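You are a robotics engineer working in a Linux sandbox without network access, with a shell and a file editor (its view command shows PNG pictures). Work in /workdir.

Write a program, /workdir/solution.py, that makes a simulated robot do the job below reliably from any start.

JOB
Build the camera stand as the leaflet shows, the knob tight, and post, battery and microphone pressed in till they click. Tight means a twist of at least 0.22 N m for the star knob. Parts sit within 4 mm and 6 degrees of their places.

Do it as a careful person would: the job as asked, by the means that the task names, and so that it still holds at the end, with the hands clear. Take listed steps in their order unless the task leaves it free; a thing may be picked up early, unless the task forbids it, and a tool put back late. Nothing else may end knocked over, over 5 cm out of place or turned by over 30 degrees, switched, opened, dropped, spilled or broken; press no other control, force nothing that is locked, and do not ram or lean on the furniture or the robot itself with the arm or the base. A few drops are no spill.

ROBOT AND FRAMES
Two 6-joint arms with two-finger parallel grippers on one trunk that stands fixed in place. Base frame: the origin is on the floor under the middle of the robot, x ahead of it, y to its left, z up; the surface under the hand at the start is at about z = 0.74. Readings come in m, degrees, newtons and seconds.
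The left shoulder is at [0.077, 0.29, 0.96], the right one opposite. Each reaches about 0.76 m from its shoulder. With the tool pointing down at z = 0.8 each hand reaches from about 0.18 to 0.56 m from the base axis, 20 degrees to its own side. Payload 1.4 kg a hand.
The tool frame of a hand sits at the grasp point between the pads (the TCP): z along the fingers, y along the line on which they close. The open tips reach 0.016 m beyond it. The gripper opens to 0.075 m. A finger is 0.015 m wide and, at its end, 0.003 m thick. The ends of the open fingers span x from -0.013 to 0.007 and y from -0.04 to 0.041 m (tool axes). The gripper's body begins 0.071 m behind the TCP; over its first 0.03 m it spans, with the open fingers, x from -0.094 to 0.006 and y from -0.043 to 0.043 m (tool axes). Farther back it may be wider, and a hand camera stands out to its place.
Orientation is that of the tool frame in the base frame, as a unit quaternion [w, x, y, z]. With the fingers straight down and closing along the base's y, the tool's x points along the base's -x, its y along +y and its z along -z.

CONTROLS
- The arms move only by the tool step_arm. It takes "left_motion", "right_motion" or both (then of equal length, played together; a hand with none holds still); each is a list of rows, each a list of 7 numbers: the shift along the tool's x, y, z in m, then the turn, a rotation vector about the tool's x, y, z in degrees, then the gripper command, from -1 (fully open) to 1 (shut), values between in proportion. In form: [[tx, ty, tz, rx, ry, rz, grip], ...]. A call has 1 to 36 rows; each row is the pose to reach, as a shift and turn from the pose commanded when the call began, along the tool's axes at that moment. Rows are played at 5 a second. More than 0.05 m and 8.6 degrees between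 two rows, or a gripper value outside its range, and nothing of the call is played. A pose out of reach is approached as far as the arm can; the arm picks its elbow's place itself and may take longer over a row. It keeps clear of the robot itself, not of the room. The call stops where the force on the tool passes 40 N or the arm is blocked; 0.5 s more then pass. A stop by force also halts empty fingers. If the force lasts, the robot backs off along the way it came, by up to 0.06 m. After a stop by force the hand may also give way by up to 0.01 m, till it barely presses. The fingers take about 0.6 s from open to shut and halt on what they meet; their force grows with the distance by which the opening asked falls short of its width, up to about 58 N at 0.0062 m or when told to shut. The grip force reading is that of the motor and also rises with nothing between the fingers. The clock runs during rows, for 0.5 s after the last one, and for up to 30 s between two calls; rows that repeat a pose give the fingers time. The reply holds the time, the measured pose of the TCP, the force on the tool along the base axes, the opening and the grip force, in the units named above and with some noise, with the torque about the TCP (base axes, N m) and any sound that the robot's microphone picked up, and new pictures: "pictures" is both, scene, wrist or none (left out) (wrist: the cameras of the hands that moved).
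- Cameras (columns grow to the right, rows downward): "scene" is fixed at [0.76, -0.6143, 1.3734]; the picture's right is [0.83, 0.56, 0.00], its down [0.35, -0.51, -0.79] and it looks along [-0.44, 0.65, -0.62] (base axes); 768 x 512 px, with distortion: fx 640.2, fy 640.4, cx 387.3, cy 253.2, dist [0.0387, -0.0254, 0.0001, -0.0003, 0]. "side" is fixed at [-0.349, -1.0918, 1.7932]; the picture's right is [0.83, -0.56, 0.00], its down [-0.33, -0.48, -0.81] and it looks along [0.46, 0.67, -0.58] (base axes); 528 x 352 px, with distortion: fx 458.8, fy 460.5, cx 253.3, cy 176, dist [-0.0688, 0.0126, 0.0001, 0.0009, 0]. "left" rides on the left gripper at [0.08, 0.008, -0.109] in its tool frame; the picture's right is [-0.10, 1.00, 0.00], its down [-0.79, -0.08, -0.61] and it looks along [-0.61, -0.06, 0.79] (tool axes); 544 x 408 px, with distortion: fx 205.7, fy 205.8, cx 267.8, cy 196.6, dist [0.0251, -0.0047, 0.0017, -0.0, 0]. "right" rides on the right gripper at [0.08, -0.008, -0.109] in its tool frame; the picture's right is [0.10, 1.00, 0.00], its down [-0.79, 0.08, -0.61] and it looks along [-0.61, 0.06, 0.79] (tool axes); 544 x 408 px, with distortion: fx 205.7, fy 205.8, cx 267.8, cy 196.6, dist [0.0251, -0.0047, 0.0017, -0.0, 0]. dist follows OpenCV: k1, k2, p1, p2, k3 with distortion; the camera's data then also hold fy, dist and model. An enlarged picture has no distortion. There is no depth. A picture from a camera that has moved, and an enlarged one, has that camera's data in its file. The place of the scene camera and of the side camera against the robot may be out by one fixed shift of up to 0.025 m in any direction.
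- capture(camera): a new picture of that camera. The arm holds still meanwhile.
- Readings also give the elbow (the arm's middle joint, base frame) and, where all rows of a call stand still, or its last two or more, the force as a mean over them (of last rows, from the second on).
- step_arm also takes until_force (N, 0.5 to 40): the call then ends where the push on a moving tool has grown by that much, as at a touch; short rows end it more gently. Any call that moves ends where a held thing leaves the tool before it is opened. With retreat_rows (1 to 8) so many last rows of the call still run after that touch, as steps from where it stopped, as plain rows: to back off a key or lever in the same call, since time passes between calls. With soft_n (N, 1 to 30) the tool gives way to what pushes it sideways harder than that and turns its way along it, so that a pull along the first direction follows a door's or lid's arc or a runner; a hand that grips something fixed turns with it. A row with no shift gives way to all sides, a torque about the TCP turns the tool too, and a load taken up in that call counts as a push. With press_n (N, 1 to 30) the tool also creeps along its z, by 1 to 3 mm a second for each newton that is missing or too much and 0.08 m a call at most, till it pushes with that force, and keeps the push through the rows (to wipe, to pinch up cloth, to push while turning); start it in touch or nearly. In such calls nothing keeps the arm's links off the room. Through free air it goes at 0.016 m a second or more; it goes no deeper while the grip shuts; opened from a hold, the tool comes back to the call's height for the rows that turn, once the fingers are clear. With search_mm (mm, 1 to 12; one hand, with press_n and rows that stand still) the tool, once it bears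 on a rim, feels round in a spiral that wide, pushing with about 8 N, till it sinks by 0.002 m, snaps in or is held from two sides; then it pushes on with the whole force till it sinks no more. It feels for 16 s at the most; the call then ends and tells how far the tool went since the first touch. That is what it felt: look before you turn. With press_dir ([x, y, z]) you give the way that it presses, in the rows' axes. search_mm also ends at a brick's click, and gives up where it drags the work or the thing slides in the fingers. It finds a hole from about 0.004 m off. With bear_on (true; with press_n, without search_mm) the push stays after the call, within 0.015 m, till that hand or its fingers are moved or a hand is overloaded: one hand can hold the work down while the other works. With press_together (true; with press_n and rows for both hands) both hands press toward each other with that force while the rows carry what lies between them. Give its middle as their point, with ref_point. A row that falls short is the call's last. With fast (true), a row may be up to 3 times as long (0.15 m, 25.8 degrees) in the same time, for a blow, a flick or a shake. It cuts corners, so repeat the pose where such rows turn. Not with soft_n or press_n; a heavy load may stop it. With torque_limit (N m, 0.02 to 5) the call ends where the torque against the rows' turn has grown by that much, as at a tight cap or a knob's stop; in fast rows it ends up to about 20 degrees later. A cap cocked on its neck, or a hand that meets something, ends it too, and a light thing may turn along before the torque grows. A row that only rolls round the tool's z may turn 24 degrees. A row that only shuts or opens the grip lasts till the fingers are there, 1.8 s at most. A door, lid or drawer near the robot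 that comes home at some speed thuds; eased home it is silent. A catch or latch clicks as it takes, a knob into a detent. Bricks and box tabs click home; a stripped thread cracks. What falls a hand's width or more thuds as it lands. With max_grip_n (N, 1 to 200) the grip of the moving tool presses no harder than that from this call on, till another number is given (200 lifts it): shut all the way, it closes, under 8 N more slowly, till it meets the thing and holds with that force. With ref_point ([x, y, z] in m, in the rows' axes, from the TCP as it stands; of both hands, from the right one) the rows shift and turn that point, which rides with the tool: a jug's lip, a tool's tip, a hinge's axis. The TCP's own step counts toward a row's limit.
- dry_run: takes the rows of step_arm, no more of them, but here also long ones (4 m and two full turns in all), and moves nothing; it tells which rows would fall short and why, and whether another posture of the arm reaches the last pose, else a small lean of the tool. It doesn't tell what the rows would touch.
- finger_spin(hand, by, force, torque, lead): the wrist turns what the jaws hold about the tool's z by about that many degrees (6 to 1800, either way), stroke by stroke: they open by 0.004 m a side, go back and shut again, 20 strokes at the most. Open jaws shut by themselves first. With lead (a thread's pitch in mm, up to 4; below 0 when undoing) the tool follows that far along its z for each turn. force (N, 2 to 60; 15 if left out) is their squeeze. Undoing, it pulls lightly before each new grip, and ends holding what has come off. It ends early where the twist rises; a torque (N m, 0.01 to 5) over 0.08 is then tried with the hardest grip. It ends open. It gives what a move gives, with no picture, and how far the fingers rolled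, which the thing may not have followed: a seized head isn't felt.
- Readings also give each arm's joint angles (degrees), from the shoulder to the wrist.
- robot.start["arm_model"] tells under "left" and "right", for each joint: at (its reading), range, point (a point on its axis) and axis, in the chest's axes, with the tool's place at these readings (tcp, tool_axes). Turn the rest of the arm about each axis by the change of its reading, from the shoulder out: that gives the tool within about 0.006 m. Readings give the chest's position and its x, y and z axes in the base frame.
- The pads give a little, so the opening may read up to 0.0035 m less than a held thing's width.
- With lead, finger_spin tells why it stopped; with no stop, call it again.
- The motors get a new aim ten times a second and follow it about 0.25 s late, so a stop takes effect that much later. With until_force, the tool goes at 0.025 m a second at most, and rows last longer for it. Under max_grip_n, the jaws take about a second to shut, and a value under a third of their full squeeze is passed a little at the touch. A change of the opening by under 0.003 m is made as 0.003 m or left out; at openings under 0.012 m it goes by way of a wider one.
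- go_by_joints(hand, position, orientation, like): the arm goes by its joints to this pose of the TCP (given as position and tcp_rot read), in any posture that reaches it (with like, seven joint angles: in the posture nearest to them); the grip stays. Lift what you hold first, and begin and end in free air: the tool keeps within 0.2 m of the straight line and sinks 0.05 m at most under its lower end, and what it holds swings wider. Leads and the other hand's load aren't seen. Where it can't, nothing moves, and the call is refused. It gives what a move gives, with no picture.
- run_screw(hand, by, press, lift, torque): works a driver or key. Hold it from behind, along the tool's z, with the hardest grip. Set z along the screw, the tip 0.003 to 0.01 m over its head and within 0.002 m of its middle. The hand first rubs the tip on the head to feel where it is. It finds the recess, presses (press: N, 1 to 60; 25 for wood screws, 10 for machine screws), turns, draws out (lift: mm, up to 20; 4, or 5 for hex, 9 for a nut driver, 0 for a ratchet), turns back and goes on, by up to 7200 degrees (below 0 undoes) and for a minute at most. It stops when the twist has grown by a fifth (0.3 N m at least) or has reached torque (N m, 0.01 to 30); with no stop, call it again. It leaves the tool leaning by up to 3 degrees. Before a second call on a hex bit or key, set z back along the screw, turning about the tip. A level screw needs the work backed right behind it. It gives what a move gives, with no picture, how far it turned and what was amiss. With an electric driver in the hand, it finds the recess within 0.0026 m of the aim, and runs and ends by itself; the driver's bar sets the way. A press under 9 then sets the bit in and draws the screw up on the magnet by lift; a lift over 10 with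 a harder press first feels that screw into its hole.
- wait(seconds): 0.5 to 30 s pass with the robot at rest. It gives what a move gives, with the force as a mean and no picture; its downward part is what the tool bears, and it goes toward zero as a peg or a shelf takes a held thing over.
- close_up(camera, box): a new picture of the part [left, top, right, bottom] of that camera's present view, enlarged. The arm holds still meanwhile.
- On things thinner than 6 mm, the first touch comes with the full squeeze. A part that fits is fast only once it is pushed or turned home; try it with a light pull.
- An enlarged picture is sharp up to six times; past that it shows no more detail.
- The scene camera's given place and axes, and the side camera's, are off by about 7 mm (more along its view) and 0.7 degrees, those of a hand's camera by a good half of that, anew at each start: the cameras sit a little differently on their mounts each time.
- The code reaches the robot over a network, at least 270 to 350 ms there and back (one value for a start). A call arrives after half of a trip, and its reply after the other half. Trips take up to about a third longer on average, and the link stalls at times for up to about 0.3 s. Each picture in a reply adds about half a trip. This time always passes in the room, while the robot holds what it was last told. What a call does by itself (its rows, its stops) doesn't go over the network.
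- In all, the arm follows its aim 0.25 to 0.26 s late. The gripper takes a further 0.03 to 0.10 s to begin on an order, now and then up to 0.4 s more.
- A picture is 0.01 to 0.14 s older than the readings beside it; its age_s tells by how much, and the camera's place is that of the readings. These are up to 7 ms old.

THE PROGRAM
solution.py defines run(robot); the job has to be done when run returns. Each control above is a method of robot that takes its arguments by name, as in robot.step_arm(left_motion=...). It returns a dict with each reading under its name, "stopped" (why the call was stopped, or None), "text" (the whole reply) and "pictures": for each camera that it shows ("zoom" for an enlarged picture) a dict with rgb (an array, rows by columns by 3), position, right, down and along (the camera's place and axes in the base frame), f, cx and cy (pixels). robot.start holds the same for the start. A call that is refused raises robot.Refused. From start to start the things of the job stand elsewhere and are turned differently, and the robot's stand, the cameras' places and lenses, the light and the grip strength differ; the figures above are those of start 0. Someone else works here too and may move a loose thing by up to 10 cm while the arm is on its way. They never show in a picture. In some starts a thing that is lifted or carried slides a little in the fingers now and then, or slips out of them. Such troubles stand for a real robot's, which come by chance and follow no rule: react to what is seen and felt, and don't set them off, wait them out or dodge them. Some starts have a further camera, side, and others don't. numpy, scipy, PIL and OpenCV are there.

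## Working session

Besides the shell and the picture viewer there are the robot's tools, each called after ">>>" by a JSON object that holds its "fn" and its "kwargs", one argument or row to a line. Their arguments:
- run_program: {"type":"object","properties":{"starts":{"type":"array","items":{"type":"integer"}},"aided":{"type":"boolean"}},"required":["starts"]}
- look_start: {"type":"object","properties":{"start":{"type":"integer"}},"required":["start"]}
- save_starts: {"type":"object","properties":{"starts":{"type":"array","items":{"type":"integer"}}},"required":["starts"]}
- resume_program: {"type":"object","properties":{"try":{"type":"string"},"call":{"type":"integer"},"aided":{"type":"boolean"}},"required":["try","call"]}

Start 0 reads:
time_s: 0.0
left_position: [0.3115, 0.1211, 0.9589]
left_tcp_rot: [0.002, 0.001, 1.0, 0.0]
left_ft_force: [-0.3, 0.0, 1.1]
left_ft_torque: [0.0, -0.01, 0.02]
left_grip_width: 0.075
left_grasp_force: 0.0
left_joint angles: [31.3, 16.1, 0.0, 91.0, 72.7, 90.1, 31.2]
left_elbow: [0.1391, 0.252, 1.2139]
right_position: [0.3021, -0.1404, 1.0122]
right_tcp_rot: [0.0, -0.002, 1.0, 0.003]
right_ft_force: [0.2, -0.2, 0.4]
right_ft_torque: [0.02, 0.03, 0.01]
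right_grip_width: 0.075
right_grasp_force: 0.1
right_joint angles: [29.0, 12.5, 0.0, 83.4, 84.0, 89.7, 28.8]
right_elbow: [0.127, -0.2629, 1.2181]
chest position: [-0.0001, -0.0, 0.96]
chest axes: [[1.0, 0.0004, 0.0], [-0.0004, 1.0, 0.0], [0.0, 0.0, 1.0]]
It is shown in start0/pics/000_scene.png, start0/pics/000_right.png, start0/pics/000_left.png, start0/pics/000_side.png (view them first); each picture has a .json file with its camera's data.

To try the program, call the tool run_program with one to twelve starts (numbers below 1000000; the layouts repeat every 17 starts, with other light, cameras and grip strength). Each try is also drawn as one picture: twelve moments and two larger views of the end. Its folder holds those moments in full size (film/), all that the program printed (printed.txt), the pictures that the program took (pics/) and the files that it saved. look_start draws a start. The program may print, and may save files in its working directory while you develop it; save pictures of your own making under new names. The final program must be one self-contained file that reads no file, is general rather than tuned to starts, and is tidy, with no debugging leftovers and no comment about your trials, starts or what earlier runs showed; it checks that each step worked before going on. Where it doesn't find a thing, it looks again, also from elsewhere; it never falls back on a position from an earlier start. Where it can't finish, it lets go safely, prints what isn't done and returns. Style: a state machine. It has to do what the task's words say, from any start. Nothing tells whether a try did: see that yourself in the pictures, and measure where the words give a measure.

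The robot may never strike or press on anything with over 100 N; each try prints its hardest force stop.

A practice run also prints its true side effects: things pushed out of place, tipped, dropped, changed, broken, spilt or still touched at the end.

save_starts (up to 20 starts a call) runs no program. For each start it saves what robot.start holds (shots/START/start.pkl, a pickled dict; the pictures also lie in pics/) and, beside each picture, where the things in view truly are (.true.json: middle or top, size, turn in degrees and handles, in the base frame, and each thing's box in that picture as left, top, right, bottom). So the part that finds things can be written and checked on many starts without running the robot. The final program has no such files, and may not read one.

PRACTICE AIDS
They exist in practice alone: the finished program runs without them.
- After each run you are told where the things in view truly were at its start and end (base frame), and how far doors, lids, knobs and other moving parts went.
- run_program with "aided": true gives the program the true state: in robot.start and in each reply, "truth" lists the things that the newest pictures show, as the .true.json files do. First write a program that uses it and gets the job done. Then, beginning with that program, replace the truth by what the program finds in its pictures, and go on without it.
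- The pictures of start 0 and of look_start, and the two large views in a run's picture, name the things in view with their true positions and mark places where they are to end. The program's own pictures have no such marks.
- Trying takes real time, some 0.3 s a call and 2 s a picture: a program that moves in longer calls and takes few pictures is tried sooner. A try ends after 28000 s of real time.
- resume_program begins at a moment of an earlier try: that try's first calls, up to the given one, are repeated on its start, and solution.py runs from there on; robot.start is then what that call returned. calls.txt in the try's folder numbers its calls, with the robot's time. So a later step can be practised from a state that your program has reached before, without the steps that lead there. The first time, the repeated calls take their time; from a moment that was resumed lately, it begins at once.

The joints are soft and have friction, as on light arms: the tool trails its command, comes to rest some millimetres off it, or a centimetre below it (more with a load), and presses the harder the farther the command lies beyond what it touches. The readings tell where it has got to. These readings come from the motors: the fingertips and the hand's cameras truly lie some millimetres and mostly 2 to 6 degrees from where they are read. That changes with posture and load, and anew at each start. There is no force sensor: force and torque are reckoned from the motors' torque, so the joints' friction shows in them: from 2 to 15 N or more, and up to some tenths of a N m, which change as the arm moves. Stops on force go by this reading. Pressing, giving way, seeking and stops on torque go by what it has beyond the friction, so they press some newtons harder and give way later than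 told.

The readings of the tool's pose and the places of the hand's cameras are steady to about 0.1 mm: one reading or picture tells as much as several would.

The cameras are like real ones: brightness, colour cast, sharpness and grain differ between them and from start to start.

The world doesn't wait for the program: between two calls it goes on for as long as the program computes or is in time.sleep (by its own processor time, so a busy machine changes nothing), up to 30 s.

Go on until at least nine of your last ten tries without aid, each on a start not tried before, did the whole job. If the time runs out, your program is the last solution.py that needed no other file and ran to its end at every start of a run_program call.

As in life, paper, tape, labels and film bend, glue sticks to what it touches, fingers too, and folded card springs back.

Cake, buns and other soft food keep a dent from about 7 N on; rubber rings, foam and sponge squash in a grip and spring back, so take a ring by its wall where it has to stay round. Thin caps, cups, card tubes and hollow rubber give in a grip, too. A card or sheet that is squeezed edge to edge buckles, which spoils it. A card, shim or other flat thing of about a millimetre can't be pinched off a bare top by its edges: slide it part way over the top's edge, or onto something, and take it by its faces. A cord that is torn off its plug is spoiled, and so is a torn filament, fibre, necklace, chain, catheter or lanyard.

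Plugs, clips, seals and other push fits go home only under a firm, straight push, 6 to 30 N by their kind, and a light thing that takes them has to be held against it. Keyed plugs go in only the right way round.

```bash
cd /workdir; ls -laR . | head -60; nproc; free -g; python3 -c "import cv2, numpy, scipy; print(cv2.__version__, numpy.__version__, scipy.__version__)"; python3 --version; pip list 2>/dev/null
```

```text
.:
total 16
drwxr-xr-x  4 agent agent 4096 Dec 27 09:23 .
drwxr-xr-x 22 root  root  4096 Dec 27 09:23 ..
drwxr-xr-x  2 agent agent 4096 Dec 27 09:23 pics
drwxr-xr-x  3 agent agent 4096 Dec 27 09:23 start0

./pics:
total 8
drwxr-xr-x 2 agent agent 4096 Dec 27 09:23 .
drwxr-xr-x 4 agent agent 4096 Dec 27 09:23 ..

./start0:
total 12
drwxr-xr-x 3 agent agent 4096 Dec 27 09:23 .
drwxr-xr-x 4 agent agent 4096 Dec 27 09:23 ..
drwxr-xr-x 2 agent agent 4096 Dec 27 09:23 pics

./start0/pics:
total 1408
drwxr-xr-x 2 agent agent   4096 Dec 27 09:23 .
drwxr-xr-x 3 agent agent   4096 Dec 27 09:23 ..
-rw-r--r-- 1 agent agent    273 Jan  1  1970 000_left.json
-rw-r--r-- 1 agent agent 286424 Jan  1  1970 000_left.png
-rw-r--r-- 1 agent agent    275 Jan  1  1970 000_right.json
-rw-r--r-- 1 agent agent 302843 Jan  1  1970 000_right.png
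-rw-r--r-- 1 agent agent    274 Jan  1  1970 000_scene.json
-rw-r--r-- 1 agent agent 586517 Jan  1  1970 000_scene.png
-rw-r--r-- 1 agent agent    275 Jan  1  1970 000_side.json
-rw-r--r-- 1 agent agent 237387 Jan  1  1970 000_side.png
2
               total        used        free      shared  buff/cache   available
Mem:               3           0           3           0           0           3
Swap:              0           0           0
4.12.0 2.3.5 1.16.1
Python 3.13.15
```

View /workdir/start0/pics/000_scene.png

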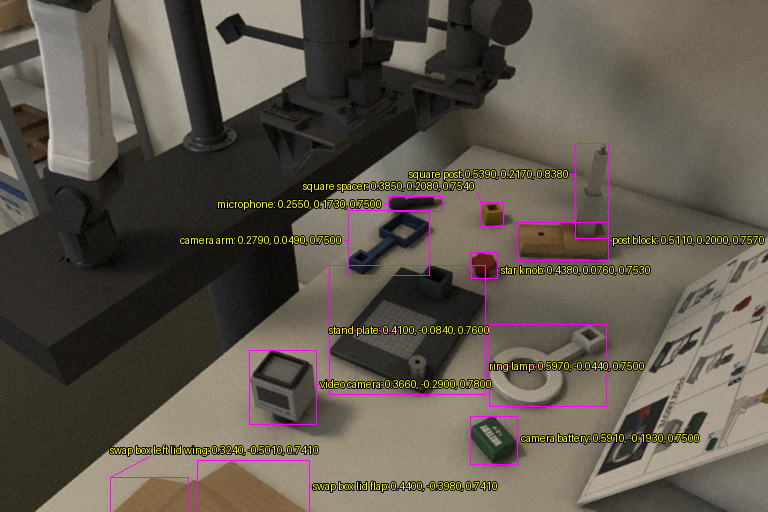

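View /workdir/start0/pics/000_right.png

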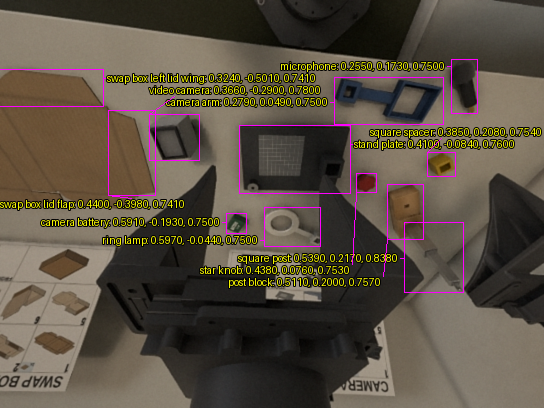

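View /workdir/start0/pics/000_left.png

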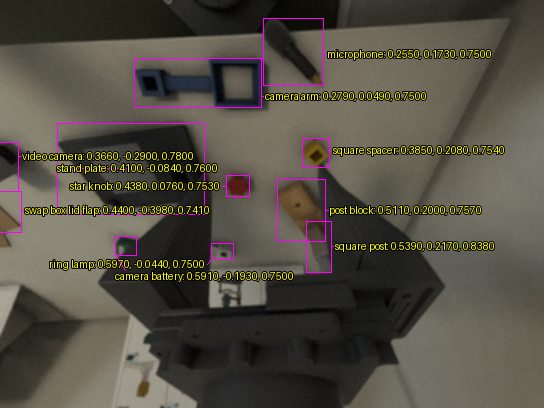

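View /workdir/start0/pics/000_side.png

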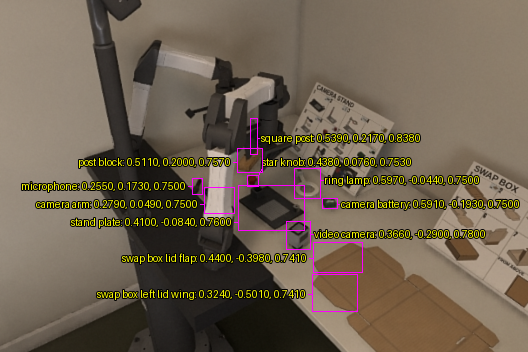

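>>> {"fn": "save_starts", "kwargs": {
  "starts": [0,1,2,3,4,5,6,7,8,9,10,11,12,13,14,15,16]
}}

```text
shots/0: start.pkl, pics/000_scene.true.json, pics/000_right.true.json, pics/000_left.true.json, pics/000_side.true.json
shots/1: start.pkl, pics/000_scene.true.json, pics/000_right.true.json, pics/000_left.true.json, pics/000_side.true.json
shots/2: start.pkl, pics/000_scene.true.json, pics/000_right.true.json, pics/000_left.true.json, pics/000_side.true.json
shots/3: start.pkl, pics/000_scene.true.json, pics/000_right.true.json, pics/000_left.true.json, pics/000_side.true.json
shots/4: start.pkl, pics/000_scene.true.json, pics/000_right.true.json, pics/000_left.true.json, pics/000_side.true.json
shots/5: start.pkl, pics/000_scene.true.json, pics/000_right.true.json, pics/000_left.true.json, pics/000_side.true.json
shots/6: start.pkl, pics/000_scene.true.json, pics/000_right.true.json, pics/000_left.true.json, pics/000_side.true.json
shots/7: start.pkl, pics/000_scene.true.json, pics/000_right.true.json, pics/000_left.true.json, pics/000_side.true.json
shots/8: start.pkl, pics/000_scene.true.json, pics/000_right.true.json, pics/000_left.true.json, pics/000_side.true.json
shots/9: start.pkl, pics/000_scene.true.json, pics/000_right.true.json, pics/000_left.true.json, pics/000_side.true.json
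shots/10: start.pkl, pics/000_scene.true.json, pics/000_right.true.json, pics/000_left.true.json, pics/000_side.true.json
shots/11: start.pkl, pics/000_scene.true.json, pics/000_right.true.json, pics/000_left.true.json, pics/000_side.true.json
shots/12: start.pkl, pics/000_scene.true.json, pics/000_right.true.json, pics/000_left.true.json, pics/000_side.true.json
shots/13: start.pkl, pics/000_scene.true.json, pics/000_right.true.json, pics/000_left.true.json, pics/000_side.true.json
shots/14: start.pkl, pics/000_scene.true.json, pics/000_right.true.json, pics/000_left.true.json, pics/000_side.true.json
shots/15: start.pkl, pics/000_scene.true.json, pics/000_right.true.json, pics/000_left.true.json, pics/000_side.true.json
shots/16: start.pkl, pics/000_scene.true.json, pics/000_right.true.json, pics/000_left.true.json, pics/000_side.true.json
```

```bash
cd /workdir; cat start0/pics/*.json; ls -R shots | head -40; which gcc g++ cc; python3 -c "
import pkgutil
print(sorted(m.name for m in pkgutil.iter_modules() if not m.name.startswith('_')))"
```

```text
{"position": [0.2307, 0.1287, 1.0668], "right": [0.0998, 0.995, 0.0002], "down": [0.7853, -0.0789, 0.6141], "along": [0.611, -0.0612, -0.7892], "f": 205.7, "cx": 267.8, "cy": 196.6, "fy": 205.8, "dist": [0.0251, -0.0047, 0.0017, -0.0, 0], "model": "radial", "age_s": 0.015}{"position": [0.2214, -0.1487, 1.1212], "right": [-0.1009, 0.9949, 0.0061], "down": [0.7879, 0.0761, 0.6111], "along": [0.6075, 0.0664, -0.7916], "f": 205.7, "cx": 267.8, "cy": 196.6, "fy": 205.8, "dist": [0.0251, -0.0047, 0.0017, -0.0, 0], "model": "radial", "age_s": 0.032}{"position": [0.76, -0.6143, 1.3734], "right": [0.8268, 0.5625, 0.0], "down": [0.3482, -0.5118, -0.7854], "along": [-0.4418, 0.6493, -0.619], "f": 640.2, "cx": 387.3, "cy": 253.2, "fy":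 640.4, "dist": [0.0387, -0.0254, 0.0001, -0.0003, 0], "model": "radial", "age_s": 0.027}{"position": [-0.349, -1.0918, 1.7932], "right": [0.828, -0.5607, 0.0], "down": [-0.3267, -0.4825, -0.8127], "along": [0.4557, 0.6729, -0.5827], "f": 458.8, "cx": 253.3, "cy": 176.0, "fy": 460.5, "dist": [-0.0688, 0.0126, 0.0001, 0.0009, 0], "model": "radial", "age_s": 0.02}shots:
0
1
10
11
12
13
14
15
16
2
3
4
5
6
7
8
9

shots/0:
pics
start.pkl

shots/0/pics:
000_left.json
000_left.png
000_left.true.json
000_right.json
000_right.png
000_right.true.json
000_scene.json
000_scene.png
000_scene.true.json
000_side.json
000_side.png
000_side.true.json

shots/1:
pics
start.pkl
['OpenGL', 'PIL', 'abc', 'absl', 'antigravity', 'argparse', 'array', 'ast', 'asyncio', 'base64', 'bdb', 'binascii', 'bisect', 'bz2', 'cProfile', 'calendar', 'cmath', 'cmd', 'code', 'codecs', 'codeop', 'collections', 'colorsys', 'compileall', 'concurrent', 'configparser', 'contextlib', 'contextvars', 'copy', 'copyreg', 'csv', 'ctypes', 'curses', 'cv2', 'dataclasses', 'datetime', 'dbm', 'decimal', 'difflib', 'dis', 'doctest', 'email', 'encodings', 'ensurepip', 'enum', 'etils', 'fcntl', 'filecmp', 'fileinput', 'fnmatch', 'fractions', 'fsspec', 'ftplib', 'functools', 'genericpath', 'getopt', 'getpass', 'gettext', 'glfw', 'glob', 'graphlib', 'grp', 'gzip', 'hashlib', 'heapq', 'hmac', 'html', 'http', 'idlelib', 'imaplib', 'importlib', 'importlib_resources', 'inspect', 'io', 'ipaddress', 'json', 'keyword', 'linecache', 'locale', 'logging', 'lzma', 'mailbox', 'math', 'mimetypes', 'mmap', 'modulefinder', 'mujoco', 'multiprocessing', 'netrc', 'ntpath', 'nturl2path', 'numbers', 'numpy', 'opcode', 'operator', 'optparse', 'os', 'pathlib', 'pdb', 'pickle', 'pickletools', 'pkgutil', 'platform', 'plistlib', 'poplib', 'posixpath', 'pprint',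 'profile', 'pstats', 'pty', 'py_compile', 'pyclbr', 'pydoc', 'pydoc_data', 'pyexpat', 'queue', 'quopri', 'random', 're', 'readline', 'reprlib', 'resource', 'rlcompleter', 'robot_link', 'runpy', 'sched', 'scipy', 'secrets', 'select', 'selectors', 'shelve', 'shlex', 'shutil', 'signal', 'site', 'smtplib', 'socket', 'socketserver', 'sqlite3', 'sre_compile', 'sre_constants', 'sre_parse', 'ssl', 'stat', 'statistics', 'string', 'stringprep', 'struct', 'subprocess', 'symtable', 'sysconfig', 'syslog', 'tabnanny', 'tarfile', 'tempfile', 'termios', 'test', 'textwrap', 'this', 'threading', 'timeit', 'tkinter', 'token', 'tokenize', 'tomllib', 'trace', 'traceback', 'tracemalloc', 'tty', 'turtle', 'turtledemo', 'types', 'typing', 'typing_extensions', 'unicodedata', 'unittest', 'urllib', 'uuid', 'venv', 'warnings', 'wave', 'weakref', 'webbrowser', 'wsgiref', 'xml', 'xmlrpc', 'xxlimited', 'xxlimited_35', 'xxsubtype', 'zipapp', 'zipfile', 'zipimport', 'zipp', 'zlib', 'zoneinfo']which: no gcc in (/usr/local/sbin:/usr/local/bin:/usr/sbin:/usr/bin:/sbin:/bin)
which: no g++ in (/usr/local/sbin:/usr/local/bin:/usr/sbin:/usr/bin:/sbin:/bin)
which: no cc in (/usr/local/sbin:/usr/local/bin:/usr/sbin:/usr/bin:/sbin:/bin)
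```

```bash
cd /workdir; cat shots/0/pics/000_scene.true.json; echo; cat shots/0/pics/000_side.true.json; echo; python3 -c "
import pickle
d=pickle.load(open('shots/0/start.pkl','rb'))
for k,v in d.items():
    if k=='pictures':
        for c,p in v.items(): print(c,{a:(b if a!='rgb' else b.shape) for a,b in p.items()})
    else: print(k,':',v)
"
```

```text
{"time_s": 0.0, "things": [{"name": "stand plate", "centre": [0.41, -0.084, 0.76], "size": [0.2, 0.14, 0.04], "yaw": -85.0, "tilt": 0, "foot_top_z": [0.74, 0.78], "box": [329, 265, 485, 394]}, {"name": "ring lamp", "centre": [0.597, -0.044, 0.75], "size": [0.17, 0.09, 0.02], "yaw": -113.0, "tilt": 0, "foot_top_z": [0.74, 0.76], "box": [489, 324, 606, 406]}, {"name": "square spacer", "centre": [0.385, 0.208, 0.754], "size": [0.028, 0.028, 0.028], "yaw": 133.0, "tilt": 0, "foot_top_z": [0.74, 0.768], "box": [481, 202, 503, 226]}, {"name": "camera arm", "centre": [0.279, 0.049, 0.75], "size": [0.158, 0.055, 0.02], "yaw": 87.0, "tilt": 0, "foot_top_z": [0.74, 0.76], "box": [348, 210, 429, 275]}, {"name": "video camera", "centre": [0.366, -0.29, 0.78], "size": [0.056, 0.046, 0.08], "yaw": 11.0, "tilt": 0, "foot_top_z": [0.74, 0.82], "box": [249, 350, 316, 424]}, {"name": "square post", "centre": [0.539, 0.217, 0.838], "size": [0.024, 0.024, 0.18], "yaw": -59.0, "tilt": 0, "foot_top_z": [0.748, 0.928], "box": [575, 143, 608, 238]}, {"name": "star knob", "centre": [0.438, 0.076, 0.753], "size": [0.04, 0.04, 0.026], "yaw": -103.0, "tilt": 0, "foot_top_z": [0.74, 0.766], "box": [471, 252, 497, 278]}, {"name": "camera battery", "centre": [0.591, -0.193, 0.75], "size": [0.042, 0.032, 0.021], "yaw": 155.0, "tilt": 0, "foot_top_z": [0.74, 0.761], "box": [470, 416, 517, 464]}, {"name": "microphone", "centre": [0.255, 0.173, 0.75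], "size": [0.026, 0.026, 0.098], "yaw": -16.0, "tilt": 86, "foot_top_z": [0.732, 0.769], "box": [388, 196, 442, 211]}, {"name": "post block", "centre": [0.511, 0.2, 0.757], "size": [0.052, 0.13, 0.034], "yaw": -59.0, "tilt": 0, "foot_top_z": [0.74, 0.774], "box": [517, 222, 608, 260]}, {"name": "swap box lid flap", "centre": [0.44, -0.398, 0.741], "handles": [[0.44, -0.385, 0.741]], "moves": "turns", "axis": [1.0, 0.0, 0.0], "pivot": [0.44, -0.418, 0.741], "now": 0.0, "shut_open": [90.0, 0.0], "box": [197, 460, 309, 514]}, {"name": "swap box left lid wing", "centre": [0.324, -0.501, 0.741], "handles": [[0.31, -0.49, 0.741]], "moves": "turns", "axis": [0.0, 1.0, 0.0], "pivot": [0.343, -0.504, 0.741], "now": 0.0, "shut_open": [90.0, 0.0], "box": [110, 477, 188, 515]}]}
{"time_s": 0.0, "things": [{"name": "stand plate", "centre": [0.41, -0.084, 0.76], "size": [0.2, 0.14, 0.04], "yaw": -85.0, "tilt": 0, "foot_top_z": [0.74, 0.78], "box": [238, 185, 304, 230]}, {"name": "ring lamp", "centre": [0.597, -0.044, 0.75], "size": [0.17, 0.09, 0.02], "yaw": -113.0, "tilt": 0, "foot_top_z": [0.74, 0.76], "box": [294, 168, 320, 198]}, {"name": "square spacer", "centre": [0.385, 0.208, 0.754], "size": [0.028, 0.028, 0.028], "yaw": 133.0, "tilt": 0, "foot_top_z": [0.74, 0.768]}, {"name": "camera arm", "centre": [0.279, 0.049, 0.75], "size": [0.158, 0.055, 0.02], "yaw": 87.0, "tilt": 0, "foot_top_z": [0.74, 0.76], "box": [204, 187, 234, 213]}, {"name": "video camera", "centre": [0.366, -0.29, 0.78], "size": [0.056, 0.046, 0.08], "yaw": 11.0, "tilt": 0, "foot_top_z": [0.74, 0.82], "box": [286, 221, 310, 249]}, {"name": "square post", "centre": [0.539, 0.217, 0.838], "size": [0.024, 0.024, 0.18], "yaw": -59.0, "tilt": 0, "foot_top_z": [0.748, 0.928], "box": [250, 118, 257, 154]}, {"name":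 "star knob", "centre": [0.438, 0.076, 0.753], "size": [0.04, 0.04, 0.026], "yaw": -103.0, "tilt": 0, "foot_top_z": [0.74, 0.766], "box": [247, 175, 258, 186]}, {"name": "camera battery", "centre": [0.591, -0.193, 0.75], "size": [0.042, 0.032, 0.021], "yaw": 155.0, "tilt": 0, "foot_top_z": [0.74, 0.761], "box": [322, 198, 337, 208]}, {"name": "microphone", "centre": [0.255, 0.173, 0.75], "size": [0.026, 0.026, 0.098], "yaw": -16.0, "tilt": 86, "foot_top_z": [0.732, 0.769], "box": [192, 178, 202, 194]}, {"name": "post block", "centre": [0.511, 0.2, 0.757], "size": [0.052, 0.13, 0.034], "yaw": -59.0, "tilt": 0, "foot_top_z": [0.74, 0.774], "box": [237, 148, 262, 172]}, {"name": "swap box lid flap", "centre": [0.44, -0.398, 0.741], "handles": [[0.44, -0.385, 0.741]], "moves": "turns", "axis": [1.0, 0.0, 0.0], "pivot": [0.44, -0.418, 0.741], "now": 0.0, "shut_open": [90.0, 0.0], "box": [313, 242, 362, 272]}, {"name": "swap box left lid wing", "centre": [0.324, -0.501, 0.741], "handles": [[0.31, -0.49, 0.741]], "moves": "turns", "axis": [0.0, 1.0, 0.0], "pivot": [0.343, -0.504, 0.741], "now": 0.0, "shut_open": [90.0, 0.0], "box": [312, 274, 357, 311]}]}
stopped : None
text : time_s: 0.0
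left_position: [0.3115, 0.1211, 0.9589]
left_tcp_rot: [0.002, 0.001, 1.0, 0.0]
left_ft_force: [-0.3, 0.0, 1.1]
left_ft_torque: [0.0, -0.01, 0.02]
left_grip_width: 0.075
left_grasp_force: 0.0
left_joint angles: [31.3, 16.1, 0.0, 91.0, 72.7, 90.1, 31.2]
left_elbow: [0.1391, 0.252, 1.2139]
right_position: [0.3021, -0.1404, 1.0122]
right_tcp_rot: [0.0, -0.002, 1.0, 0.003]
right_ft_force: [0.2, -0.2, 0.4]
right_ft_torque: [0.02, 0.03, 0.01]
right_grip_width: 0.075
right_grasp_force: 0.1
right_joint angles: [29.0, 12.5, 0.0, 83.4, 84.0, 89.7, 28.8]
right_elbow: [0.127, -0.2629, 1.2181]
chest position: [-0.0001, -0.0, 0.96]
chest axes: [[1.0, 0.0004, 0.0], [-0.0004, 1.0, 0.0], [0.0, 0.0, 1.0]]
time_s : 0.0
left_position : [0.3115, 0.1211, 0.9589]
left_tcp_rot : [0.002, 0.001, 1.0, 0.0]
left_ft_force : [-0.3, 0.0, 1.1]
left_ft_torque : [0.0, -0.01, 0.02]
left_grip_width : 0.075
left_grasp_force : 0.0
left_joint angles : [31.3, 16.1, 0.0, 91.0, 72.7, 90.1, 31.2]
left_elbow : [0.1391, 0.252, 1.2139]
right_position : [0.3021, -0.1404, 1.0122]
right_tcp_rot : [0.0, -0.002, 1.0, 0.003]
right_ft_force : [0.2, -0.2, 0.4]
right_ft_torque : [0.02, 0.03, 0.01]
right_grip_width : 0.075
right_grasp_force : 0.1
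right_joint angles : [29.0, 12.5, 0.0, 83.4, 84.0, 89.7, 28.8]
right_elbow : [0.127, -0.2629, 1.2181]
chest position : [-0.0001, -0.0, 0.96]
chest axes : [[1.0, 0.0004, 0.0], [-0.0004, 1.0, 0.0], [0.0, 0.0, 1.0]]
scene {'position': array([ 0.76  , -0.6143,  1.3734]), 'right': array([0.8268, 0.5625, 0.    ]), 'down': array([ 0.3482, -0.5118, -0.7854]), 'along': array([-0.4418,  0.6493, -0.619 ]), 'f': 640.2, 'cx': 387.3, 'cy': 253.2, 'fy': 640.4, 'dist': array([ 0.0387, -0.0254,  0.0001, -0.0003,  0.    ]), 'model': 'radial', 'age_s': 0.027, 'rgb': (512, 768, 3)}
right {'position': array([ 0.2214, -0.1487,  1.1212]), 'right': array([-0.1009,  0.9949,  0.0061]), 'down': array([0.7879, 0.0761, 0.6111]), 'along': array([ 0.6075,  0.0664, -0.7916]), 'f': 205.7, 'cx': 267.8, 'cy': 196.6, 'fy': 205.8, 'dist': array([ 0.0251, -0.0047,  0.0017, -0.    ,  0.    ]), 'model': 'radial', 'age_s': 0.032, 'rgb': (408, 544, 3)}
left {'position': array([0.2307, 0.1287, 1.0668]), 'right': array([9.98e-02, 9.95e-01, 2.00e-04]), 'down': array([ 0.7853, -0.0789,  0.6141]), 'along': array([ 0.611 , -0.0612, -0.7892]), 'f': 205.7, 'cx': 267.8, 'cy': 196.6, 'fy': 205.8, 'dist': array([ 0.0251, -0.0047,  0.0017, -0.    ,  0.    ]), 'model': 'radial', 'age_s': 0.015, 'rgb': (408, 544, 3)}
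side {'position': array([-0.349 , -1.0918,  1.7932]), 'right': array([ 0.828 , -0.5607,  0.    ]), 'down': array([-0.3267, -0.4825, -0.8127]), 'along': array([ 0.4557,  0.6729, -0.5827]), 'f': 458.8, 'cx': 253.3, 'cy': 176.0, 'fy': 460.5, 'dist': array([-0.0688,  0.0126,  0.0001,  0.0009,  0.    ]), 'model': 'radial', 'age_s': 0.02, 'rgb': (352, 528, 3)}
arm_model : {'left': {'at': [31.25, 16.05, 0.0, 91.01, 72.74, 90.14, 31.15], 'range': [[-148.0, 173.0], [-88.0, 118.0], [0.0, 0.0], [2.0, 175.0], [-88.0, 88.0], [2.0, 178.0], [-118.0, 118.0]], 'point': [[0.06, 0.3, -0.0409], [0.0771, 0.2896, 0.0], [0.0771, 0.2896, 0.0], [0.1395, 0.2517, 0.2537], [0.3548, 0.1211, 0.2392], [0.3888, 0.1005, 0.1653], [0.3551, 0.121, 0.1299]], 'axis': [[0.0, 0.0, -1.0], [0.5188, 0.8549, 0.0], [0.0, 0.0, 0.0], [0.5188, 0.8549, 0.0], [0.5188, 0.8549, 0.0], [0.8549, -0.5188, 0.0034], [-0.0042, -0.0004, 1.0]], 'slides': [False, False, False, False, False, False, False], 'tcp': [0.3117, 0.1211, -0.0013], 'tool_axes': [[-1.0, 0.0018, -0.0042], [0.0018, 1.0, 0.0004], [0.0042, 0.0004, -1.0]]}, 'right': {'at': [29.01, 12.47, 0.0, 83.38, 83.97, 89.68, 28.79], 'range': [[-148.0, 173.0], [-88.0, 118.0], [0.0, 0.0], [2.0, 175.0], [-88.0, 88.0], [2.0, 178.0], [-118.0, 118.0]], 'point': [[0.06, -0.3, -0.0409], [0.0775, -0.2903, 0.0], [0.0775, -0.2903, 0.0], [0.1273, -0.2626, 0.2578], [0.3458, -0.1415, 0.2925], [0.3806, -0.1222, 0.2186], [0.346, -0.1411, 0.1832]], 'axis': [[0.0, 0.0, 1.0], [-0.485, 0.8745, 0.0], [0.0, 0.0, 0.0], [-0.485, 0.8745, 0.0], [-0.485, 0.8745, 0.0], [-0.8745, -0.485, -0.0031], [0.0, 0.0064, -1.0]], 'slides': [False, False, False, False, False, False, False], 'tcp': [0.302, -0.1405, 0.0522], 'tool_axes': [[-1.0, -0.0039, 0.0], [-0.0039, 1.0, 0.0064], [0.0, 0.0064, -1.0]]}}
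```

```bash
cd /workdir; mkdir -p view; python3 -c "
from PIL import Image, ImageDraw
import os
for name,rng in (('a',range(0,6)),('b',range(6,12)),('c',range(12,17))):
    W=Image.new('RGB',(768*2,512*3))
    for i,s in enumerate(rng):
        im=Image.open(f'shots/{s}/pics/000_scene.png').convert('RGB')
        ImageDraw.Draw(im).text((5,5),f'{s} {im.size}',fill=(255,255,0))
        W.paste(im,((i%2)*768,(i//2)*512))
    W.save(f'view/scenes_{name}.png')
"
```

```text
(no output)
```

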